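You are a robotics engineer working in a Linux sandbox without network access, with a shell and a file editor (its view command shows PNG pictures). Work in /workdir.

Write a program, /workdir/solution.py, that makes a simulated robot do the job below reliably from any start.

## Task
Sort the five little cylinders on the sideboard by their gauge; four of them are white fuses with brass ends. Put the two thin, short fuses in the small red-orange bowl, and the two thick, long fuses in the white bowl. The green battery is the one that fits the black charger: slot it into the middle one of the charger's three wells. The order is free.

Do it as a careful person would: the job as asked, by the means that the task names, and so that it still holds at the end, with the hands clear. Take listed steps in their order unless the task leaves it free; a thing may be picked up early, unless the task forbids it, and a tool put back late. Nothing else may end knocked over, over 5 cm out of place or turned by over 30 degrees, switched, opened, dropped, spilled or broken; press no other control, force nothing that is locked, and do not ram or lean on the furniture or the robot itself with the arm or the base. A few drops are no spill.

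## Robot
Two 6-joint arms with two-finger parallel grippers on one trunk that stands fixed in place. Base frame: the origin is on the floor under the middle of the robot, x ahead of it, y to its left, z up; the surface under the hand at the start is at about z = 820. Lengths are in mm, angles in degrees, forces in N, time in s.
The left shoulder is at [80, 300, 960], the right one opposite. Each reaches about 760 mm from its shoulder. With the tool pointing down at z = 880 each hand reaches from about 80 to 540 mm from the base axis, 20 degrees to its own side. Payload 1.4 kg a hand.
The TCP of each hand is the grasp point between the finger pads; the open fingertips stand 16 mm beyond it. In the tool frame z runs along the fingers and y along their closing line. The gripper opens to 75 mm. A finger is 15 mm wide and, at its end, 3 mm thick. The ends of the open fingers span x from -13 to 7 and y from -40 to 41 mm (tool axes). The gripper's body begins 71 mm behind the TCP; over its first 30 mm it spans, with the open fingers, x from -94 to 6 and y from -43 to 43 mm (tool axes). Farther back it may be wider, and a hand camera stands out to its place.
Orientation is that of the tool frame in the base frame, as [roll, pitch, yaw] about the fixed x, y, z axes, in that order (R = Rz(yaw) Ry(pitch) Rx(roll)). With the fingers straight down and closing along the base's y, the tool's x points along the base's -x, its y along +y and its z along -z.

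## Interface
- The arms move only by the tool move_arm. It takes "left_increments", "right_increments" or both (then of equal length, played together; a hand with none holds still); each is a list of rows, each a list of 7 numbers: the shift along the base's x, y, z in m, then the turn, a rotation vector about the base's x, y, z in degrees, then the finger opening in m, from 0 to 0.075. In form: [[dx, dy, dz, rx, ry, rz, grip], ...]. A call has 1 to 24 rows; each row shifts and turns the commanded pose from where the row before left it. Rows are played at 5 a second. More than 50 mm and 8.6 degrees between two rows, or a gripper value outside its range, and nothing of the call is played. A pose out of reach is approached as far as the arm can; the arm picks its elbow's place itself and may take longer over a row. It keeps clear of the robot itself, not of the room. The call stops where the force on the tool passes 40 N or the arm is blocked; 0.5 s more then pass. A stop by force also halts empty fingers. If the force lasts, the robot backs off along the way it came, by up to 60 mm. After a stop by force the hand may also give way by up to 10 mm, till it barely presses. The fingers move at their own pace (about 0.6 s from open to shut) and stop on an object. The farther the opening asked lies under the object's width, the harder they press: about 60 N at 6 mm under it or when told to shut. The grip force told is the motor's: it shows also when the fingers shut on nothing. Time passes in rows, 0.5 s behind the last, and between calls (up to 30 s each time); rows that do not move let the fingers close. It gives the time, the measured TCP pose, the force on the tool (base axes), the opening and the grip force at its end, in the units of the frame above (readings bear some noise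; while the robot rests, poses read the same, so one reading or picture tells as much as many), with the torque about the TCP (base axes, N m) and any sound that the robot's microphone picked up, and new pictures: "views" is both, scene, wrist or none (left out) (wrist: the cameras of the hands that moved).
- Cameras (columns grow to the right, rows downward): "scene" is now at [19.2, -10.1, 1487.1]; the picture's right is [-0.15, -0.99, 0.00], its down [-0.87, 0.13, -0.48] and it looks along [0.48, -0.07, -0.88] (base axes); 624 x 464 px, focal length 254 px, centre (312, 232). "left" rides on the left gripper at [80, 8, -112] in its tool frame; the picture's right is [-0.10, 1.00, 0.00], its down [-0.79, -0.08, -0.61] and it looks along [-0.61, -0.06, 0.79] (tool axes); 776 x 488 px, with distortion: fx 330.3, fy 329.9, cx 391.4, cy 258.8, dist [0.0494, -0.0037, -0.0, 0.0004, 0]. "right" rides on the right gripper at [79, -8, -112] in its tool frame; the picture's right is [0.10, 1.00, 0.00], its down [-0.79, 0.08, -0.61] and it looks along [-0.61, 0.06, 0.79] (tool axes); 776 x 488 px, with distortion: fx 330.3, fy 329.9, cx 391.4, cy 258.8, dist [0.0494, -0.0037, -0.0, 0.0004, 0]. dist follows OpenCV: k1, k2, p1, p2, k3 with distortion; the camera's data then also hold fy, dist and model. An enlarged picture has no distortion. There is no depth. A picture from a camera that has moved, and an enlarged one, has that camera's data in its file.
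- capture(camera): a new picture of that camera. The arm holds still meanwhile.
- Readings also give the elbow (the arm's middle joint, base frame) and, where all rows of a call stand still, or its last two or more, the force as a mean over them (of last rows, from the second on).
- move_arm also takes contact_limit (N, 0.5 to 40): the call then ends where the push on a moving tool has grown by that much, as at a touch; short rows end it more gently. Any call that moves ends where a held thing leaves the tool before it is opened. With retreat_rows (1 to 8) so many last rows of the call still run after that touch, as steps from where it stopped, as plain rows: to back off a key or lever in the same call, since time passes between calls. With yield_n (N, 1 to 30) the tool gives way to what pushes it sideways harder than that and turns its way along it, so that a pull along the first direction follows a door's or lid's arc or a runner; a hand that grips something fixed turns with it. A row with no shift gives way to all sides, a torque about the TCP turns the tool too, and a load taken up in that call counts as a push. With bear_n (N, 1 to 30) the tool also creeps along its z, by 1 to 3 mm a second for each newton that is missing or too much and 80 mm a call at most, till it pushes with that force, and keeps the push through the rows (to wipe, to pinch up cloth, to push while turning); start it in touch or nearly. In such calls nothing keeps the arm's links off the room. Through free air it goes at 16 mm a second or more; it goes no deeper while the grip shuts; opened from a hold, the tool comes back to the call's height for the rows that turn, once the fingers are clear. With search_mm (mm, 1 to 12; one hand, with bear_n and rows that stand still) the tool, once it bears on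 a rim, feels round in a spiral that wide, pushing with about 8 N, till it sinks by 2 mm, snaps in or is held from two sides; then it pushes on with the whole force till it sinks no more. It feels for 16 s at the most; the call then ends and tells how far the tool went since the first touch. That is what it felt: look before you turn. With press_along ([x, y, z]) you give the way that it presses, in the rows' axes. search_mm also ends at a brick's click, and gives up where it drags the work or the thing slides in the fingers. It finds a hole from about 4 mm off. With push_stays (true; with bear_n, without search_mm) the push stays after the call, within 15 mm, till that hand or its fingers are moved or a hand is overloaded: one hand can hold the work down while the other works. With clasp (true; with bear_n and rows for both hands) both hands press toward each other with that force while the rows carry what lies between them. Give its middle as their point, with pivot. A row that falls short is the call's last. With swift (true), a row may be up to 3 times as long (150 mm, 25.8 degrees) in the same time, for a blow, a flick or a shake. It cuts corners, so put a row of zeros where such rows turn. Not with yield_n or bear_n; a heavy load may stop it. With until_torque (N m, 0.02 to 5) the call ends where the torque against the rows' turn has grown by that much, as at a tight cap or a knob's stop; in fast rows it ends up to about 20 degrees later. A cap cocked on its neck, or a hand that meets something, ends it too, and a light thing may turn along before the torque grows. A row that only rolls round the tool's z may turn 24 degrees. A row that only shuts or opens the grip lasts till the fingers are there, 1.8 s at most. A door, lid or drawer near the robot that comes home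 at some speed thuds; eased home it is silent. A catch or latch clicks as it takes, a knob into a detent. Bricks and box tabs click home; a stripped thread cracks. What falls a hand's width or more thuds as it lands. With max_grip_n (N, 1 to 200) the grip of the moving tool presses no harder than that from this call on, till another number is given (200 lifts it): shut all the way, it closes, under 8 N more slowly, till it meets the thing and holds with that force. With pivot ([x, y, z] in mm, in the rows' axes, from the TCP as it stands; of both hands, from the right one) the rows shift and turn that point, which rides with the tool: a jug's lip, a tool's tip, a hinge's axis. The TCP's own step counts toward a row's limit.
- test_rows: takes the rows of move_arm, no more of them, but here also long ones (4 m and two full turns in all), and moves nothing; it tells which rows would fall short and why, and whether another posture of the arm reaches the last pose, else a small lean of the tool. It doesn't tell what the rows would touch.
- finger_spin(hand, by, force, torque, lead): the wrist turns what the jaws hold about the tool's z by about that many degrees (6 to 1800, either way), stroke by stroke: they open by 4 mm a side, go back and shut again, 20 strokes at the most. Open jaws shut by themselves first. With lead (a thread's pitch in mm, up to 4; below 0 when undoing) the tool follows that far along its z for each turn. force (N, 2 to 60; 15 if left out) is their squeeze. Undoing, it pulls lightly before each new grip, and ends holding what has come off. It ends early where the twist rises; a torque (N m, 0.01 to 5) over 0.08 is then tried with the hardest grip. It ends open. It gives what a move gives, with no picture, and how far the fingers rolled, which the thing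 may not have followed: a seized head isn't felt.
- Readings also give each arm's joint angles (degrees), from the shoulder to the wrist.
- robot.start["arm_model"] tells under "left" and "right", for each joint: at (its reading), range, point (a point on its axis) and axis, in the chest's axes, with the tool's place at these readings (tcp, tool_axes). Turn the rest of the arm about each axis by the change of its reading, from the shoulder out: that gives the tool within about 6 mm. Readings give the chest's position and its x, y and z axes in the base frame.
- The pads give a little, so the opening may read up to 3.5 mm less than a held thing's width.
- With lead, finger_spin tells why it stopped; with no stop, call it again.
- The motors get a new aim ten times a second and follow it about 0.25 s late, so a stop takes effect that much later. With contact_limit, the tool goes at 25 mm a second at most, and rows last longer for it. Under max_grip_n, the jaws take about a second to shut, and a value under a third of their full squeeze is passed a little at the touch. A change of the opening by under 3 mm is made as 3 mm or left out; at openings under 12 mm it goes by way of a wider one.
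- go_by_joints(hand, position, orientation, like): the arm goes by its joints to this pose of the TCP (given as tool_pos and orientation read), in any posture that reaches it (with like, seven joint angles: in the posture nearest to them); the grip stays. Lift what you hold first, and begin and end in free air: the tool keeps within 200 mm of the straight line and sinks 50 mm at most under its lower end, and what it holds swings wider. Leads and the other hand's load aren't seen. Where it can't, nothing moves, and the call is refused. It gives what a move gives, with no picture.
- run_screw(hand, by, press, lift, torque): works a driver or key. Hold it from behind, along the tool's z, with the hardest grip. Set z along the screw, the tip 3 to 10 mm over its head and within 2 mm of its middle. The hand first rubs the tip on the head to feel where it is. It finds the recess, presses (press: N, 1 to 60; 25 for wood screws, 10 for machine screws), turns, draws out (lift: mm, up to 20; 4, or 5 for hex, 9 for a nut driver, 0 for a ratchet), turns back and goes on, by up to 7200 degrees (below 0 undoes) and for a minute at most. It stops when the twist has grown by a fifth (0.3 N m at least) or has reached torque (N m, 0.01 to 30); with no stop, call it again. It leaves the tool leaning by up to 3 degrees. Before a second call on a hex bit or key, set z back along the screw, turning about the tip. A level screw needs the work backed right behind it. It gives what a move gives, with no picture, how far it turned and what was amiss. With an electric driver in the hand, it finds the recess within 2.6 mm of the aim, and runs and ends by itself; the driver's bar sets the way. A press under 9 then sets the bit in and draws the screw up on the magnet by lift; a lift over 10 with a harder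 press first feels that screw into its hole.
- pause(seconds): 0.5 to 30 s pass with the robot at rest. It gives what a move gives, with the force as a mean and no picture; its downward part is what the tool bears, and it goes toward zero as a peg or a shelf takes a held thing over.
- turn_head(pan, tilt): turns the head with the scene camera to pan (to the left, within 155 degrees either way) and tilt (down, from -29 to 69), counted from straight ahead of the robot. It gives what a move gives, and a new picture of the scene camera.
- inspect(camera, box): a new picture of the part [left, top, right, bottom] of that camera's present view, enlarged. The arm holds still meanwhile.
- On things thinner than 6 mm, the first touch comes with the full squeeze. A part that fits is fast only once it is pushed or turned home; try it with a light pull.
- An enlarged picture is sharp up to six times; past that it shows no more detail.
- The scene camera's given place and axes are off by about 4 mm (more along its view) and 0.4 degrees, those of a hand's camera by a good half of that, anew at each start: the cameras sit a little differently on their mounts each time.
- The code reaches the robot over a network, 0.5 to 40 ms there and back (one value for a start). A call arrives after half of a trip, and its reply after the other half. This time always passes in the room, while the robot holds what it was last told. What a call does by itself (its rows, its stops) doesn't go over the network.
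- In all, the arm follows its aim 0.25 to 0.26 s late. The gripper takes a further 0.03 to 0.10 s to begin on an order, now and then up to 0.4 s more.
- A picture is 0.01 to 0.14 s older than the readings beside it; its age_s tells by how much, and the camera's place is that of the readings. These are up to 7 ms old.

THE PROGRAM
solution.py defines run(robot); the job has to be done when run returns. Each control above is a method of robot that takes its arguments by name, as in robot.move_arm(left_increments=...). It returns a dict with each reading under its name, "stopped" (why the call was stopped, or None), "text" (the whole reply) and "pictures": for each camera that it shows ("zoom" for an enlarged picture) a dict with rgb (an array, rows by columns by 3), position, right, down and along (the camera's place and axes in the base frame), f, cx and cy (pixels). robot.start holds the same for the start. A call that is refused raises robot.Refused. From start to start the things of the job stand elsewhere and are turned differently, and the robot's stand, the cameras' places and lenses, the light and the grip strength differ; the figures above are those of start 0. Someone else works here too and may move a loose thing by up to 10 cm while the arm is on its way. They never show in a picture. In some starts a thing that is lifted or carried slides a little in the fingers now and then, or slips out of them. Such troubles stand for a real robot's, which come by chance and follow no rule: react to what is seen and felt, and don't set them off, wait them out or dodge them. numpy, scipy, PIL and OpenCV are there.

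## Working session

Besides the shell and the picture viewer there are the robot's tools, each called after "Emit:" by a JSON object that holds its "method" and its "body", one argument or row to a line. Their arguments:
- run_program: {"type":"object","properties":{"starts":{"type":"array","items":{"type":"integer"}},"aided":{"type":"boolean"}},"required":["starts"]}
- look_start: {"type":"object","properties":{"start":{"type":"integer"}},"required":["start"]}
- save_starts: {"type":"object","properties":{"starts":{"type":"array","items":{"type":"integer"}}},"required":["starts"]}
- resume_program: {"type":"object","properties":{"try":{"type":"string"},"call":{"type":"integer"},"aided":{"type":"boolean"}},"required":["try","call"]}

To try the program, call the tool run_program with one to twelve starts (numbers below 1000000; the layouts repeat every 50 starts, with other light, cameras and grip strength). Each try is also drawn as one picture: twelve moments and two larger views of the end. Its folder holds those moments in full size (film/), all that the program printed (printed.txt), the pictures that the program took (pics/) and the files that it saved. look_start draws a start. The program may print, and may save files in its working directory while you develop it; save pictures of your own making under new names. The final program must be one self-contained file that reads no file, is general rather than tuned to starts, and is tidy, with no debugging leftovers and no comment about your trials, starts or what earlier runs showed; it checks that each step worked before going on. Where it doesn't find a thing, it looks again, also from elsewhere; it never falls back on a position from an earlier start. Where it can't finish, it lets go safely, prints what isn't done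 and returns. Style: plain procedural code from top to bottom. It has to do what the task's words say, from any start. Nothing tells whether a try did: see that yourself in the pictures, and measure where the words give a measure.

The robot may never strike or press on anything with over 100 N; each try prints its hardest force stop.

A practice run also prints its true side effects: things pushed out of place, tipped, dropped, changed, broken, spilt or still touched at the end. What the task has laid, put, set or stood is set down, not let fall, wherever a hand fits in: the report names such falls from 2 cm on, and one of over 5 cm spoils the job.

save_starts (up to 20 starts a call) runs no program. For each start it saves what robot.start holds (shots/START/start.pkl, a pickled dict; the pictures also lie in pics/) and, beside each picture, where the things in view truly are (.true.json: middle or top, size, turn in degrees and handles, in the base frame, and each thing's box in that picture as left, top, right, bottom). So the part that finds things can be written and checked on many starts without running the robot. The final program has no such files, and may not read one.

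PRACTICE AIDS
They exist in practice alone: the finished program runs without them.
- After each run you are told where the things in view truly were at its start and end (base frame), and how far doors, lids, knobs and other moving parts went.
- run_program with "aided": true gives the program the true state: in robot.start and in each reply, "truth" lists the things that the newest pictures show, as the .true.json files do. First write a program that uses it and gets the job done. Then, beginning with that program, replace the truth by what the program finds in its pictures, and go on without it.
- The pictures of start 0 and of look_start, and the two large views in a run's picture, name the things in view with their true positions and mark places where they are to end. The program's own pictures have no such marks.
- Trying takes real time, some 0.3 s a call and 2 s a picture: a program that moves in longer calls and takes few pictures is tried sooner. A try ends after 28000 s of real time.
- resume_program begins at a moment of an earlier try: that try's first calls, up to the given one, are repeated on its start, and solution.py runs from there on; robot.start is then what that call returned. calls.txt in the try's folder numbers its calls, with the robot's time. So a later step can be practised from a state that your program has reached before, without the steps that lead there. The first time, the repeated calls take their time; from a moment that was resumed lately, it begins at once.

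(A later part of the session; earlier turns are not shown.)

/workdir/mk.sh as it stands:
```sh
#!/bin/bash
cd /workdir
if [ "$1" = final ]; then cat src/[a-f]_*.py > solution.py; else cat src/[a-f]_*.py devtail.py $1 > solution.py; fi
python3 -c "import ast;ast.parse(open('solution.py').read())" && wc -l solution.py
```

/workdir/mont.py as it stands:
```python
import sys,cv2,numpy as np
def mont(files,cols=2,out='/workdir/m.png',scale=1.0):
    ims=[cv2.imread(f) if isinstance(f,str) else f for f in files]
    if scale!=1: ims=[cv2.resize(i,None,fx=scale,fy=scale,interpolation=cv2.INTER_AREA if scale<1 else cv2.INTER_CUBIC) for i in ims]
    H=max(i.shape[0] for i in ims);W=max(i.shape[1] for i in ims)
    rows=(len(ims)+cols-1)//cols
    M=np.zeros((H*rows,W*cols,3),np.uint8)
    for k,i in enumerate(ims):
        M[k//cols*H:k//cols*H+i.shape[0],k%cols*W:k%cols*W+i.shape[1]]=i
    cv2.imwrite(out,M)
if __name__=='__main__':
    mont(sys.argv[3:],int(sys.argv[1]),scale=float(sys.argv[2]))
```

Emit:
{"method": "run_program", "body": {
  "starts": [44,49,48,41],
  "aided": true
}}

```text
start 44: the program ran to its end; ended at 518 s after 296 calls; force stops 0; side effects: none; picture: runs/021_start44/film.png
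truly, at the start (base frame, mm): 30 A cartridge fuse middle [483.0, -233.0, 827.0], turned 152.0 degrees; salsa bowl middle [612.0, -275.0, 842.0], turned 15.0 degrees; 30 A cartridge fuse middle [500.0, -13.0, 827.0], turned 87.0 degrees; 60 A cartridge fuse middle [610.0, -45.0, 830.0], turned 23.0 degrees; soup bowl middle [551.0, 184.0, 852.0], turned 166.0 degrees; 60 A cartridge fuse middle [610.0, 53.0, 830.0], turned -150.0 degrees; rechargeable battery middle [619.0, -115.0, 845.0], turned 159.0 degrees; charger well 2 top [700.0, -30.0, 832.0], turned -90.0 degrees; key card middle [540.0, 480.0, 821.0], turned 102.0 degrees; vaporiser switch middle [674.0, 190.0, 832.0], slid to -0.0 (shut 0.0, open 8.0); games drawer middle [596.0, -140.0, 713.0], slid to 0.0 (shut 0.0, open 312.0); sideboard top drawer middle [587.0, 367.0, 652.0], slid to 0.0 (shut 0.0, open 312.0); mosquito vaporiser middle [730.0, 190.0, 835.0], turned -90.0 degrees; charger switch middle [662.0, -50.0, 863.0], slid to 0.0 (shut 0.0, open 14.0); router middle [780.0, -330.0, 905.0], turned -90.0 degrees; dynamo torch middle [747.0, 431.0, 840.0], turned -100.0 degrees
truly, at the end (base frame, mm): 30 A cartridge fuse middle [612.0, -264.0, 834.0], turned 93.0 degrees; salsa bowl middle [612.0, -275.0, 842.0], turned 15.0 degrees; 30 A cartridge fuse middle [612.0, -289.0, 834.0], turned 90.0 degrees; 60 A cartridge fuse middle [549.0, 187.0, 839.0], turned 75.0 degrees; soup bowl middle [550.0, 187.0, 852.0], turned 166.0 degrees; 60 A cartridge fuse middle [554.0, 206.0, 844.0], turned -104.0 degrees; rechargeable battery middle [699.0, -28.0, 857.0], turned 163.0 degrees; charger well 2 top [700.0, -30.0, 832.0], turned -90.0 degrees; key card middle [540.0, 480.0, 821.0], turned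 102.0 degrees; safe key 1 middle [559.0, -626.0, 970.0], slid to -0.0 (shut 0.0, open 2.0); safe key 4 middle [559.0, -626.0, 938.0], slid to -0.0 (shut 0.0, open 2.0); safe key 7 middle [559.0, -626.0, 906.0], slid to -0.0 (shut 0.0, open 2.0); safe key C middle [559.0, -626.0, 874.0], slid to -0.0 (shut 0.0, open 2.0); safe key 2 middle [559.0, -660.0, 970.0], slid to -0.0 (shut 0.0, open 2.0); safe key 5 middle [559.0, -660.0, 938.0], slid to -0.0 (shut 0.0, open 2.0); safe key 8 middle [559.0, -660.0, 906.0], slid to -0.0 (shut 0.0, open 2.0)
truly, parts that move: vaporiser switch slides from 0 (shut) to 8 (open) mm: -0 at the start, -0 to -0 on the way, -0 at the end; games drawer slides from 0 (shut) to 312 (open) mm: 0 at the start, 0 to 0 on the way, 0 at the end; sideboard top drawer slides from 0 (shut) to 312 (open) mm: 0 at the start, 0 to 0 on the way, 0 at the end; charger switch slides from 0 (shut) to 14 (open) mm: 0 at the start, 0 to 0 on the way, 0 at the end; safe door turns from 0 (shut) to 100 (open) degrees: 0 at the start, 0 to 0 on the way, 0 at the end; bedding drawer slides from 0 (shut) to 312 (open) mm: 0 at the start, 0 to 0 on the way, 0 at the end; safe key 1 slides from 0 (shut) to 2 (open) mm: -0 at the start, -0 to -0 on the way, -0 at the end; safe key 4 slides from 0 (shut) to 2 (open) mm: -0 at the start, -0 to -0 on the way, -0 at the end
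Setback: the thick fuse is not where it was.
Setback: the thick fuse is not where it was.
Setback: the thick fuse is not where it was.
Done: both thin fuses in the red bowl.
Done: both thick fuses in the white bowl.
Done: the battery in the charger's middle well.

start 49: the program ran to its end; ended at 493 s after 297 calls; force stops 0; side effects: none; picture: runs/021_start49/film.png
truly, at the start (base frame, mm): 30 A cartridge fuse middle [503.0, 3.0, 827.0], turned -101.0 degrees; salsa bowl middle [492.0, -289.0, 842.0], turned 143.0 degrees; 30 A cartridge fuse middle [518.0, -53.0, 827.0], turned -59.0 degrees; 60 A cartridge fuse middle [612.0, -156.0, 830.0], turned -32.0 degrees; soup bowl middle [478.0, 344.0, 852.0], turned -23.0 degrees; 60 A cartridge fuse middle [605.0, 131.0, 830.0], turned 167.0 degrees; rechargeable battery middle [466.0, -158.0, 845.0], turned 108.0 degrees; charger well 2 top [650.0, 20.0, 832.0], turned -90.0 degrees; key card middle [490.0, 530.0, 821.0], turned 102.0 degrees; games drawer middle [546.0, -90.0, 713.0], slid to 0.0 (shut 0.0, open 312.0); router middle [730.0, -280.0, 905.0], turned -90.0 degrees; sideboard top drawer middle [537.0, 417.0, 652.0], slid to 0.0 (shut 0.0, open 312.0); safe door middle [520.0, -640.0, 942.0], turned to 0.0 degrees (shut 0.0, open 100.0); charger switch middle [612.0, 0.0, 863.0], slid to 0.0 (shut 0.0, open 14.0); mosquito vaporiser middle [680.0, 240.0, 835.0], turned -90.0 degrees; bedding drawer middle [545.0, -607.0, 713.0], slid to 0.0 (shut 0.0, open 312.0)
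truly, at the end (base frame, mm): 30 A cartridge fuse middle [491.0, -277.0, 834.0], turned -83.0 degrees; salsa bowl middle [492.0, -289.0, 842.0], turned 143.0 degrees; 30 A cartridge fuse middle [492.0, -303.0, 834.0], turned -92.0 degrees; 60 A cartridge fuse middle [474.0, 363.0, 844.0], turned -82.0 degrees; soup bowl middle [478.0, 344.0, 852.0], turned -23.0 degrees; 60 A cartridge fuse middle [478.0, 342.0, 839.0], turned -81.0 degrees; rechargeable battery middle [650.0, 21.0, 857.0], turned 130.0 degrees; charger well 2 top [650.0, 20.0, 832.0], turned -90.0 degrees; safe key 1 middle [509.0, -576.0, 970.0], slid to -0.0 (shut 0.0, open 2.0); key card middle [490.0, 530.0, 821.0], turned 102.0 degrees; safe key 4 middle [509.0, -576.0, 938.0], slid to -0.0 (shut 0.0, open 2.0); safe key 7 middle [509.0, -576.0, 906.0], slid to -0.0 (shut 0.0, open 2.0); safe key 2 middle [509.0, -610.0, 970.0], slid to -0.0 (shut 0.0, open 2.0); safe key C middle [509.0, -576.0, 874.0], slid to -0.0 (shut 0.0, open 2.0); safe key 5 middle [509.0, -610.0, 938.0], slid to -0.0 (shut 0.0, open 2.0); safe key 8 middle [509.0, -610.0, 906.0], slid to -0.0 (shut 0.0, open 2.0)
truly, parts that move: games drawer slides from 0 (shut) to 312 (open) mm: 0 at the start, 0 to 0 on the way, 0 at the end; sideboard top drawer slides from 0 (shut) to 312 (open) mm: 0 at the start, 0 to 0 on the way, 0 at the end; safe door turns from 0 (shut) to 100 (open) degrees: 0 at the start, 0 to 0 on the way, 0 at the end; charger switch slides from 0 (shut) to 14 (open) mm: 0 at the start, 0 to 0 on the way, 0 at the end; bedding drawer slides from 0 (shut) to 312 (open) mm: 0 at the start, 0 to 0 on the way, 0 at the end; vaporiser switch slides from 0 (shut) to 8 (open) mm: -0 at the start, -0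 to -0 on the way, -0 at the end; safe key 1 slides from 0 (shut) to 2 (open) mm: -0 at the start, -0 to -0 on the way, -0 at the end; safe key 4 slides from 0 (shut) to 2 (open) mm: -0 at the start, -0 to -0 on the way, -0 at the end
Setback: the thick fuse is slipping toward the fingertips.
Done: both thin fuses in the red bowl.
Done: both thick fuses in the white bowl.
Done: the battery in the charger's middle well.

start 48: the program ran to its end; ended at 394 s after 225 calls; force stops 0; side effects: none; picture: runs/021_start48/film.png
truly, at the start (base frame, mm): 30 A cartridge fuse middle [448.0, -45.0, 827.0], turned -92.0 degrees; salsa bowl middle [486.0, -310.0, 842.0], turned 171.0 degrees; 30 A cartridge fuse middle [437.0, -103.0, 827.0], turned -71.0 degrees; 60 A cartridge fuse middle [553.0, -145.0, 830.0], turned 94.0 degrees; soup bowl middle [467.0, 180.0, 852.0], turned -98.0 degrees; 60 A cartridge fuse middle [572.0, 76.0, 830.0], turned 92.0 degrees; rechargeable battery middle [457.0, -210.0, 845.0], turned -14.0 degrees; charger well 2 top [650.0, -30.0, 832.0], turned -90.0 degrees; key card middle [490.0, 480.0, 821.0], turned 102.0 degrees; vaporiser switch middle [624.0, 190.0, 832.0], slid to -0.0 (shut 0.0, open 8.0); games drawer middle [546.0, -140.0, 713.0], slid to 0.0 (shut 0.0, open 312.0); sideboard top drawer middle [537.0, 367.0, 652.0], slid to 0.0 (shut 0.0, open 312.0); mosquito vaporiser middle [680.0, 190.0, 835.0], turned -90.0 degrees; router middle [730.0, -330.0, 905.0], turned -90.0 degrees; charger switch middle [612.0, -50.0, 863.0], slid to 0.0 (shut 0.0, open 14.0); battery charger middle [640.0, -30.0, 838.0], turned -90.0 degrees
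truly, at the end (base frame, mm): 30 A cartridge fuse middle [486.0, -323.0, 834.0], turned -93.0 degrees; salsa bowl middle [486.0, -310.0, 842.0], turned 171.0 degrees; 30 A cartridge fuse middle [484.0, -308.0, 834.0], turned -92.0 degrees; 60 A cartridge fuse middle [471.0, 194.0, 842.0], turned 78.0 degrees; soup bowl middle [467.0, 180.0, 852.0], turned -98.0 degrees; 60 A cartridge fuse middle [468.0, 174.0, 840.0], turned 81.0 degrees; rechargeable battery middle [650.0, -30.0, 857.0], turned 8.0 degrees; charger well 2 top [650.0, -30.0, 832.0], turned -90.0 degrees; key card middle [490.0, 480.0, 821.0], turned 102.0 degrees; safe key 1 middle [509.0, -626.0, 970.0], slid to -0.0 (shut 0.0, open 2.0); safe key 4 middle [509.0, -626.0, 938.0], slid to -0.0 (shut 0.0, open 2.0); safe key 7 middle [509.0, -626.0, 906.0], slid to -0.0 (shut 0.0, open 2.0); safe key C middle [509.0, -626.0, 874.0], slid to -0.0 (shut 0.0, open 2.0); safe key 2 middle [509.0, -660.0, 970.0], slid to -0.0 (shut 0.0, open 2.0); safe key 5 middle [509.0, -660.0, 938.0], slid to -0.0 (shut 0.0, open 2.0); safe key 8 middle [509.0, -660.0, 906.0], slid to -0.0 (shut 0.0, open 2.0)
truly, parts that move: vaporiser switch slides from 0 (shut) to 8 (open) mm: -0 at the start, -0 to -0 on the way, -0 at the end; games drawer slides from 0 (shut) to 312 (open) mm: 0 at the start, 0 to 0 on the way, 0 at the end; sideboard top drawer slides from 0 (shut) to 312 (open) mm: 0 at the start, 0 to 0 on the way, 0 at the end; charger switch slides from 0 (shut) to 14 (open) mm: 0 at the start, 0 to 0 on the way, 0 at the end; safe door turns from 0 (shut) to 100 (open) degrees: 0 at the start, 0 to 0 on the way, 0 at the end; bedding drawer slides from 0 (shut) to 312 (open) mm: 0 at the start, 0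 to 0 on the way, 0 at the end; torch switch slides from 0 (shut) to 14 (open) mm: 0 at the start, 0 to 0 on the way, 0 at the end; safe key 1 slides from 0 (shut) to 2 (open) mm: -0 at the start, -0 to -0 on the way, -0 at the end
Done: both thin fuses in the red bowl.
Done: both thick fuses in the white bowl.
Done: the battery in the charger's middle well.

start 41: the program ran to its end; ended at 430 s after 262 calls; force stops 0; side effects: none; picture: runs/021_start41/film.png
truly, at the start (base frame, mm): 30 A cartridge fuse middle [482.0, -137.0, 827.0], turned -102.0 degrees; salsa bowl middle [544.0, -310.0, 842.0], turned -42.0 degrees; 30 A cartridge fuse middle [536.0, -23.0, 827.0], turned 172.0 degrees; 60 A cartridge fuse middle [568.0, -152.0, 830.0], turned 63.0 degrees; soup bowl middle [497.0, 275.0, 852.0], turned -119.0 degrees; 60 A cartridge fuse middle [454.0, 137.0, 830.0], turned -91.0 degrees; rechargeable battery middle [577.0, -49.0, 845.0], turned 172.0 degrees; charger well 2 top [650.0, -30.0, 832.0], turned -90.0 degrees; key card middle [490.0, 480.0, 821.0], turned 102.0 degrees; games drawer middle [546.0, -140.0, 713.0], slid to 0.0 (shut 0.0, open 312.0); sideboard top drawer middle [537.0, 367.0, 652.0], slid to 0.0 (shut 0.0, open 312.0); mosquito vaporiser middle [680.0, 190.0, 835.0], turned -90.0 degrees; router middle [730.0, -330.0, 905.0], turned -90.0 degrees; charger switch middle [612.0, -50.0, 863.0], slid to 0.0 (shut 0.0, open 14.0); dynamo torch middle [697.0, 431.0, 840.0], turned -100.0 degrees; battery charger middle [640.0, -30.0, 838.0], turned -90.0 degrees
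truly, at the end (base frame, mm): 30 A cartridge fuse middle [539.0, -314.0, 834.0], turned -91.0 degrees; salsa bowl middle [544.0, -310.0, 842.0], turned -42.0 degrees; 30 A cartridge fuse middle [545.0, -299.0, 834.0], turned 86.0 degrees; 60 A cartridge fuse middle [494.0, 289.0, 842.0], turned 83.0 degrees; soup bowl middle [497.0, 275.0, 852.0], turned -119.0 degrees; 60 A cartridge fuse middle [496.0, 268.0, 840.0], turned -100.0 degrees; rechargeable battery middle [651.0, -30.0, 857.0], turned -175.0 degrees; charger well 2 top [650.0, -30.0, 832.0], turned -90.0 degrees; key card middle [490.0, 480.0, 821.0], turned 102.0 degrees; safe key 1 middle [509.0, -626.0, 970.0], slid to -0.0 (shut 0.0, open 2.0); safe key 4 middle [509.0, -626.0, 938.0], slid to -0.0 (shut 0.0, open 2.0); safe key 7 middle [509.0, -626.0, 906.0], slid to -0.0 (shut 0.0, open 2.0); safe key C middle [509.0, -626.0, 874.0], slid to -0.0 (shut 0.0, open 2.0); safe key 2 middle [509.0, -660.0, 970.0], slid to -0.0 (shut 0.0, open 2.0); safe key 5 middle [509.0, -660.0, 938.0], slid to -0.0 (shut 0.0, open 2.0); safe key 8 middle [509.0, -660.0, 906.0], slid to -0.0 (shut 0.0, open 2.0)
truly, parts that move: games drawer slides from 0 (shut) to 312 (open) mm: 0 at the start, 0 to 0 on the way, 0 at the end; sideboard top drawer slides from 0 (shut) to 312 (open) mm: 0 at the start, 0 to 0 on the way, 0 at the end; charger switch slides from 0 (shut) to 14 (open) mm: 0 at the start, 0 to 0 on the way, 0 at the end; safe door turns from 0 (shut) to 100 (open) degrees: 0 at the start, 0 to 0 on the way, 0 at the end; bedding drawer slides from 0 (shut) to 312 (open) mm: 0 at the start, 0 to 0 on the way, 0 at the end; torch switch slides from 0 (shut) to 14 (open) mm: 0 at the start, 0 to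 0 on the way, 0 at the end; vaporiser switch slides from 0 (shut) to 8 (open) mm: -0 at the start, -0 to -0 on the way, -0 at the end; safe key 1 slides from 0 (shut) to 2 (open) mm: -0 at the start, -0 to -0 on the way, -0 at the end
Done: both thin fuses in the red bowl.
Done: both thick fuses in the white bowl.
Done: the battery in the charger's middle well.
```

```bash
cd /workdir && ls -la && cp solution_020.py solution.py && ./mk.sh final && cmp solution.py solution_020.py && echo same && wc -l solution.py
```

```text
total 179356
drwxr-xr-x 11 agent agent      4096 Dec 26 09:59 .
drwxr-xr-x 22 root  root       4096 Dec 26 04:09 ..
-rw-r--r--  1 agent agent      1329 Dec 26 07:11 bw.py
-rw-r--r--  1 agent agent      2339 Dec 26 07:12 bw2.py
-rw-r--r--  1 agent agent       646 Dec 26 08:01 bz.py
-rw-r--r--  1 agent agent      5220 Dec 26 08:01 bz0.pkl
-rw-r--r--  1 agent agent      4828 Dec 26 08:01 bz1.pkl
-rw-r--r--  1 agent agent     44230 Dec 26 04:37 cal.pkl
-rw-r--r--  1 agent agent 166697423 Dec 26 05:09 cal2.pkl
-rw-r--r--  1 agent agent       739 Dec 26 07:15 ch.py
-rw-r--r--  1 agent agent       359 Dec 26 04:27 chk.py
-rw-r--r--  1 agent agent      4348 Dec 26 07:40 devtail.py
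-rw-r--r--  1 agent agent      2277 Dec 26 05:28 dv.py
-rw-r--r--  1 agent agent      2923 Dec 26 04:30 exp2.py
-rw-r--r--  1 agent agent      3010 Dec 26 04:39 exp3.py
-rw-r--r--  1 agent agent      4532 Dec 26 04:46 exp4.py
-rw-r--r--  1 agent agent      1490 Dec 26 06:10 exp5.py
-rw-r--r--  1 agent agent      1211 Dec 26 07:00 exp6.py
-rw-r--r--  1 agent agent       619 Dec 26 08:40 exp7.py
-rw-r--r--  1 agent agent       921 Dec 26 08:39 gd.py
-rw-r--r--  1 agent agent   1736755 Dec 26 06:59 hy.pkl
-rw-r--r--  1 agent agent      1212 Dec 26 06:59 hy.py
-rw-r--r--  1 agent agent       716 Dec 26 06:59 hy2.py
-rw-r--r--  1 agent agent      1773 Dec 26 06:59 hy3.py
-rw-r--r--  1 agent agent      1119 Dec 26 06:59 hy4.py
-rw-r--r--  1 agent agent      1088 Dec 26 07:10 ih.py
-rw-r--r--  1 agent agent      1603 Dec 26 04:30 kin.py
-rw-r--r--  1 agent agent      1128 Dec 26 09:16 l0.txt
-rw-r--r--  1 agent agent      1135 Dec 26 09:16 l1.txt
-rw-r--r--  1 agent agent      1911 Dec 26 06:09 lay.py
-rw-r--r--  1 agent agent   1316055 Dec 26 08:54 m.png
-rw-r--r--  1 agent agent   1809370 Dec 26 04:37 m0.png
-rw-r--r--  1 agent agent   2079096 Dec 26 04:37 m1.png
-rw-r--r--  1 agent agent   1976162 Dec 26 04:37 m11.png
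-rw-r--r--  1 agent agent   4331270 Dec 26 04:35 m2.png
-rw-r--r--  1 agent agent   1908813 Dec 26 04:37 m8.png
-rwxr-xr-x  1 agent agent       223 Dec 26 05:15 mk.sh
-rw-r--r--  1 agent agent       642 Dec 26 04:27 mont.py
drwxr-xr-x  2 agent agent      4096 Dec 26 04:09 pics
-rw-r--r--  1 agent agent       663 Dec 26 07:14 pk.py
-rw-r--r--  1 agent agent       540 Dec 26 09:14 q.py
drwxr-xr-x 85 agent agent      4096 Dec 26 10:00 runs
-rw-r--r--  1 agent agent       918 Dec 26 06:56 sb.py
-rw-r--r--  1 agent agent      1963 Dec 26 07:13 sb2.py
drwxr-xr-x 32 agent agent      4096 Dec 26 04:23 shots
-rw-r--r--  1 agent agent     76557 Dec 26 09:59 solution.py
-rw-r--r--  1 agent agent     72209 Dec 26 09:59 solution_020.py
-rw-r--r--  1 agent agent       678 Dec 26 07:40 sp.py
drwxr-xr-x  2 agent agent      4096 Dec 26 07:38 src
drwxr-xr-x  2 agent agent      4096 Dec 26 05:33 src_008
drwxr-xr-x  2 agent agent      4096 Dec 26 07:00 src_011
drwxr-xr-x  2 agent agent      4096 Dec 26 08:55 src_017
drwxr-xr-x  2 agent agent      4096 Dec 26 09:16 src_019
-rw-r--r--  1 agent agent   1359402 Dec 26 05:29 ss.pkl
-rw-r--r--  1 agent agent       752 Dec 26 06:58 st.py
drwxr-xr-x  3 agent agent      4096 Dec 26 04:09 start0
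-rw-r--r--  1 agent agent       510 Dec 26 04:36 t1.py
-rw-r--r--  1 agent agent      3167 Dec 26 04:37 t2.py
-rw-r--r--  1 agent agent      1323 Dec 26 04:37 t3.py
-rw-r--r--  1 agent agent       652 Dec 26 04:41 t4.py
-rw-r--r--  1 agent agent       925 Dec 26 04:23 tab.py
-rw-r--r--  1 agent agent       859 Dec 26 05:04 tv.py
-rw-r--r--  1 agent agent      3559 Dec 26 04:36 vis.py
-rw-r--r--  1 agent agent       967 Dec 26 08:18 wd.py
1578 solution.py
same
1578 solution.py
```

```bash
cd /workdir && grep -n -B8 TROUBLE runs/021_start44/out.txt | cut -c1-220 | head -80; echo ------; grep -n -B10 TROUBLE runs/021_start49/out.txt | cut -c1-220 | head -60
```

```text
54-123  sink (8) [-0.74 -0.78 2.6] [-0.03 0.40 -0.30] lead [6.0 -0.96 9.7] F [8.4 0.40 -1.5]
55-124  sink (0) [0.54 0.54 1.4] [-0.02 0.10 -0.20] lead [5.4 -1.5 8.3] F [4.1 -0.30 -0.50]
56-128  find_again <red [615.2 -274.3 818.9] [-0.00 -0.00 1.00] 0.97> d [0.53 1.3 -0.11]
57-128  tubes_in (<thin [3.0 1.5 14.0] [1.00 0.00 0.00] 0.64>)
58-132  survey (<battery [696.6 -27.2 857.0] [0.00 0.00 1.00] 1.88> <thick [611.0 53.4 830.2] [0.50 -0.86 0.00] 0.98> <thick [611.2 -44.5 830.2] [0.40 -0.91 0.00] 0.96> <red [612.6 -273.9 820.0] [0.00 -0.00 1.00] 0.95> <
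59-132  choose {hand=left thing=<thick [611.0 53.4 830.2] [0.50 -0.86 0.00] 0.98> p=[607.7 57.3 839.8] opening=42.50 cost=2.69 pitch=40.00 held=<thick [2.3 0.00 10.6] [0.77 -0.00 -0.64] > put_cost=0.41 relay=None}
60-135  find_again <thick [608.8 57.5 829.9] [0.50 -0.87 -0.00] 0.51> d [-2.1 4.2 -0.34]
61-137  sink (38) [-2.1 0.92 36.5] [0.31 0.37 0.14] lead [4.0 -3.0 -6.5] F [-4.1 1.8 0.50]
62:138 !! TROUBLE in find_again the thick fuse is not where it was
--
82-165  centre_over [0.47 0.35 81.2] [-0.05 -0.45 -0.02]
83-166  sink (30) [-0.80 -0.28 19.6] [-0.23 1.2 -0.02] lead [2.2 -3.0 7.1] F [11.0 0.60 0.30]
84-167  sink (8) [-0.05 0.54 8.5] [0.14 0.27 0.11] lead [2.2 -3.6 6.5] F [14.8 0.60 -0.30]
85-168  sink (0) [-0.65 -0.49 -0.85] [0.20 -0.22 0.01] lead [2.9 -3.1 7.4] F [12.8 1.6 0.60]
86-172  find_again <red [615.4 -276.7 819.2] [-0.00 -0.00 1.00] 0.99> d [-0.09 -0.78 -0.07]
87-172  tubes_in (<thin [3.0 13.5 14.0] [1.00 0.00 0.00] 0.61>)
88-176  survey (<battery [696.7 -27.3 857.0] [0.00 0.00 1.00] 1.89> <thick [610.9 53.3 830.2] [0.50 -0.86 0.00] 0.98> <thick [611.1 -44.4 830.2] [0.41 -0.91 -0.00] 0.96> <red [612.6 -273.9 820.0] [0.00 -0.00 1.00] 0.95> 
89-176  choose {hand=left thing=<thick [610.9 53.3 830.2] [0.50 -0.86 0.00] 0.98> p=[608.5 59.0 838.7] opening=42.50 cost=13.96 pitch=50.00 held=<thick [2.5 -0.00 10.2] [0.64 0.00 -0.77] > relay=([512.0 0.00 820.0] -33.5
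90:179 !! TROUBLE in find_again the thick fuse is not where it was
91-184  survey (<battery [696.6 -27.2 857.0] [0.00 0.00 1.00] 1.89> <thick [610.9 53.4 830.2] [0.50 -0.86 0.00] 0.97> <red [612.6 -273.9 820.0] [0.00 -0.00 1.00] 0.95> <thick [611.0 -44.4 830.2] [0.40 -0.91 -0.00] 0.95> 
92-184  choose {hand=left thing=<thick [610.9 53.4 830.2] [0.50 -0.86 0.00] 0.97> p=[607.6 57.4 839.8] opening=42.50 cost=16.69 pitch=40.00 held=<thick [2.3 -0.00 10.6] [0.77 0.00 -0.64] > put_cost=0.41 relay=None}
93-187  find_again <thick [609.0 57.5 829.9] [0.50 -0.87 -0.00] 0.51> d [-1.9 4.1 -0.28]
94-189  sink (38) [0.79 -0.93 39.3] [-0.21 -0.15 0.26] lead [2.8 -1.7 -5.9] F [-6.5 2.4 0.00]
95:190 !! TROUBLE in find_again the thick fuse is not where it was
------
87-176  find_again <thick [620.7 -147.4 829.5] [-0.52 -0.86 -0.00] 0.77> d [0.91 2.5 -0.31]
88-176  centre_over [-0.74 -0.71 25.6] [-0.05 1.1 -0.07]
89-177  sink (22) [-0.33 -0.61 21.2] [0.02 0.56 -0.05] lead [3.4 -0.06 8.0] F [7.3 0.50 -0.20]
90-177  centre_over [-0.33 -0.61 21.2] [0.02 0.56 -0.05]
91-178  sink (8) [2.5 0.34 13.5] [-0.08 -0.78 -0.05] lead [0.86 -0.38 2.6] F [6.2 0.10 0.80]
92-179  sink (0) [1.0 0.13 3.2] [-0.03 -0.72 -0.10] lead [-0.19 -0.50 -0.50] F [-6.6 -0.90 0.20]
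93-180  sink (0) [0.23 0.02 3.3] [-0.13 -0.34 -0.12] lead [-0.44 -0.52 -3.8] F [-7.0 -1.6 0.30]
94-181  sink (0) [0.04 0.02 2.9] [-0.19 -0.09 -0.00] lead [-0.49 -0.54 -6.7] F [-5.5 -1.1 1.4]
95-182  sink (0) [0.66 -2.1 2.5] [-0.15 -0.02 -0.15] lead [-1.1 1.5 -9.1] F [-9.1 -0.60 1.6]
96-183  sink (0) [0.04 0.72 2.5] [-0.02 -0.02 0.11] lead [-1.2 0.82 -11.6] F [0.70 -0.50 3.3]
97:186 !! TROUBLE in pick the thick fuse is slipping toward the fingertips
```

```bash
cd /workdir && cat dv.py && grep -n "def find_again" -A48 src/*.py | cut -c1-170
```

```text
import os,pickle,time,sys,glob,json
def load(*parts): return ''.join(open(f).read() for f in sorted(glob.glob('/workdir/src/[%s]_*.py'%''.join(parts))))
exec(load('abcdef'))
from mont import mont
np.set_printoptions(precision=1,suppress=True,linewidth=200)
def draw(v,things,k=3,crop=None,pad=1.3,reach=1.5,chan=None,size=400):
    im=v['rgb'][...,::-1].copy()
    if chan:
        m=tint(v,chan);im=cv2.cvtColor(((m-m.min())/np.ptp(m)*255).astype(np.uint8),cv2.COLOR_GRAY2BGR)
    im[v['clear']==0]=im[v['clear']==0]//2+np.array([60,0,0],np.uint8)
    if crop is not None:
        P=np.vstack([o[1] for o in outline(v['p'],crop)]);q=project(v,P);c=(q.min(0)+q.max(0))/2;h=np.ptp(q,axis=0).max()/2*pad
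        k=size/2/h;o=c-h;W=H=size
    else: o=np.zeros(2);H,W=int(im.shape[0]*k),int(im.shape[1]*k)
    im=cv2.warpAffine(im,np.array([[k,0,-k*o[0]],[0,k,-k*o[1]]]),(W,H),flags=cv2.INTER_CUBIC)
    for t in things:
        for n,P,T,N in outline(v['p'],t):
            for q in project(v,P):
                if np.abs(q).max()<3000: cv2.circle(im,tuple(int(x) for x in np.round((q-o)*k)),1,(255,0,255),-1)
        if reach:
          for q in edges(v,t,reach)[1]: cv2.circle(im,tuple(int(x) for x in np.round((q-o)*k)),1,(0,255,0),-1)
    return im
def runlog(d):
    d=glob.glob(f'/workdir/runs/{d}*')[0] if not d.startswith('/') else d
    L=pickle.load(open(d+'/log.pkl','rb'));L['dir']=d;return L
def picture(L,n,cam=None):
    name,k,r=L['calls'][n-1]
    cam=cam or list(r['pictures'])[0]
    nums=sorted({int(os.path.basename(f).split('_')[0]) for f in glob.glob(L['dir']+'/pics/*.png')})
    later=sum(1 for c in L['calls'][n-1:] if c[2]['pictures'])
    f=L['dir']+f'/pics/{nums[-later]:03d}_{cam}.png'
    return dict(r['pictures'][cam],rgb=cv2.imread(f)[...,::-1].copy())
def errors(L): return {x[0]['hand']:x[0]['error'] for n,tag,x in L['notes'] if tag=='arm'}
def hview(L,n):
    name,k,r=L['calls'][n-1]
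    if name=='inspect':
        h=k['camera']
        if h=='scene': return view_of(picture(L,n))
        r=next(c[2] for c in L['calls'][n-1::-1] if h+'_increments' in c[1])
    else: h=list(r['pictures'])[0]
    return hand_view(picture(L,n),r,h,errors(L).get(h,np.zeros(15)))
def note(L,tag,n): return [x for m,t,x in L['notes'] if t==tag and m<=n][-1]
src/e_move.py:290:def find_again(view, t, span):
src/e_move.py-291-    """A mapped thing as a hand's camera sees it close by, within span of where it was."""
src/e_move.py-292-    turns = (0,) if t['kind'] in BOWLS else range(-12, 13, 4)
src/e_move.py-293-    guess = search(view, t, level_shifts(span, min(span / 8, 3)), turns)
src/e_move.py-294-    fitted = refine([view], guess, (5, 5, 1.5, 0.1, 0.1, 5))
src/e_move.py-295-    seen = fitted if fitted['score'] > guess['score'] - 0.15 else guess
src/e_move.py-296-    if seen['score'] < 0.45:
src/e_move.py-297-        raise Trouble(f"the {NAMES[t['kind']]} is not where it was")
src/e_move.py-298-    return seen
src/e_move.py-299-
src/e_move.py-300-
src/e_move.py-301-def find_standing(view, battery, span, things):
src/e_move.py-302-    """The standing battery from its side, where only its size in the picture tells how far away it is."""
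src/e_move.py-303-    sight = view['R'][:, 2]
src/e_move.py-304-    for t in things:
src/e_move.py-305-        if t['kind'] in CAPS and view['p'] @ sight < t['c'] @ sight < battery['c'] @ sight:
src/e_move.py-306-            hide(view, surface_points(t))
src/e_move.py-307-    steps = np.arange(-90, 91, 2.5)
src/e_move.py-308-    shifts = np.column_stack(grid(steps, steps, np.arange(-6, 6.1, 1.5)))
src/e_move.py-309-    merit = likeness(view, battery, shifts) - 0.005 * np.minimum(np.linalg.norm(shifts, axis=1), 15)
src/e_move.py-310-    guess = refine([view], dict(battery, c=battery['c'] + shifts[np.argmax(merit)]), (6, 6, 5, 0.1, 0.1, 0.1))
src/e_move.py-311-    if guess['score'] < 0.6 or np.linalg.norm(guess['c'] - battery['c']) > span:
src/e_move.py-312-        raise Trouble('the battery is not where it was')
src/e_move.py-313-    return guess
src/e_move.py-314-
src/e_move.py-315-
src/e_move.py-316-def find_in_hand(arm, view):
src/e_move.py-317-    """Where the held cylinder is; if it has clearly slid in the fingers, that is noted."""
src/e_move.py-318-    p, R = pose_of(arm)
src/e_move.py-319-    view = dict(view, clear=view['whole'])
src/e_move.py-320-    held = in_base(arm['held'], p, R)
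src/e_move.py-321-    shifts, across = np.outer(np.arange(-16, 16.1, 1), held['a']), np.cross(held['a'], R[:, 1])
src/e_move.py-322-    guesses = [search(view, dict(held, a=spin(angle * R[:, 1]) @ held['a']), shifts + aside * across)
src/e_move.py-323-               for angle in (0, -8, 8, -16, 16) for aside in (0, -3, 3)]
src/e_move.py-324-    guess = max(guesses, key=lambda t: t['score'] - 0.2 * np.linalg.norm(t['a'] - held['a']))
src/e_move.py-325-    guess = refine([view], guess, (2, 1, 2, 1, 3, 1), axes=R)
src/e_move.py-326-    if guess['score'] < 0.45:
src/e_move.py-327-        return held
src/e_move.py-328-    if np.linalg.norm(guess['c'] - held['c']) > 8 or np.linalg.norm(guess['a'] - held['a']) > 0.1:
src/e_move.py-329-        arm['held'] = in_tool(guess, p, R)
src/e_move.py-330-    return guess
src/e_move.py-331-
src/e_move.py-332-
src/e_move.py-333-def tubes_in(view, bowl):
src/e_move.py-334-    """The cylinders that a hand's view shows in a bowl."""
src/e_move.py-335-    radius, height = BOWLS[bowl['kind']]
src/e_move.py-336-    mouth = np.zeros_like(view['clear'])
src/e_move.py-337-    rim = project(view, bowl['c'] + height * UP + radius * heading(np.arange(0.0, 360, 10)))
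src/e_move.py-338-    cv2.fillConvexPoly(mouth, cv2.convexHull(np.clip(rim, -5000, 5000).astype(np.int32)), 1)
```

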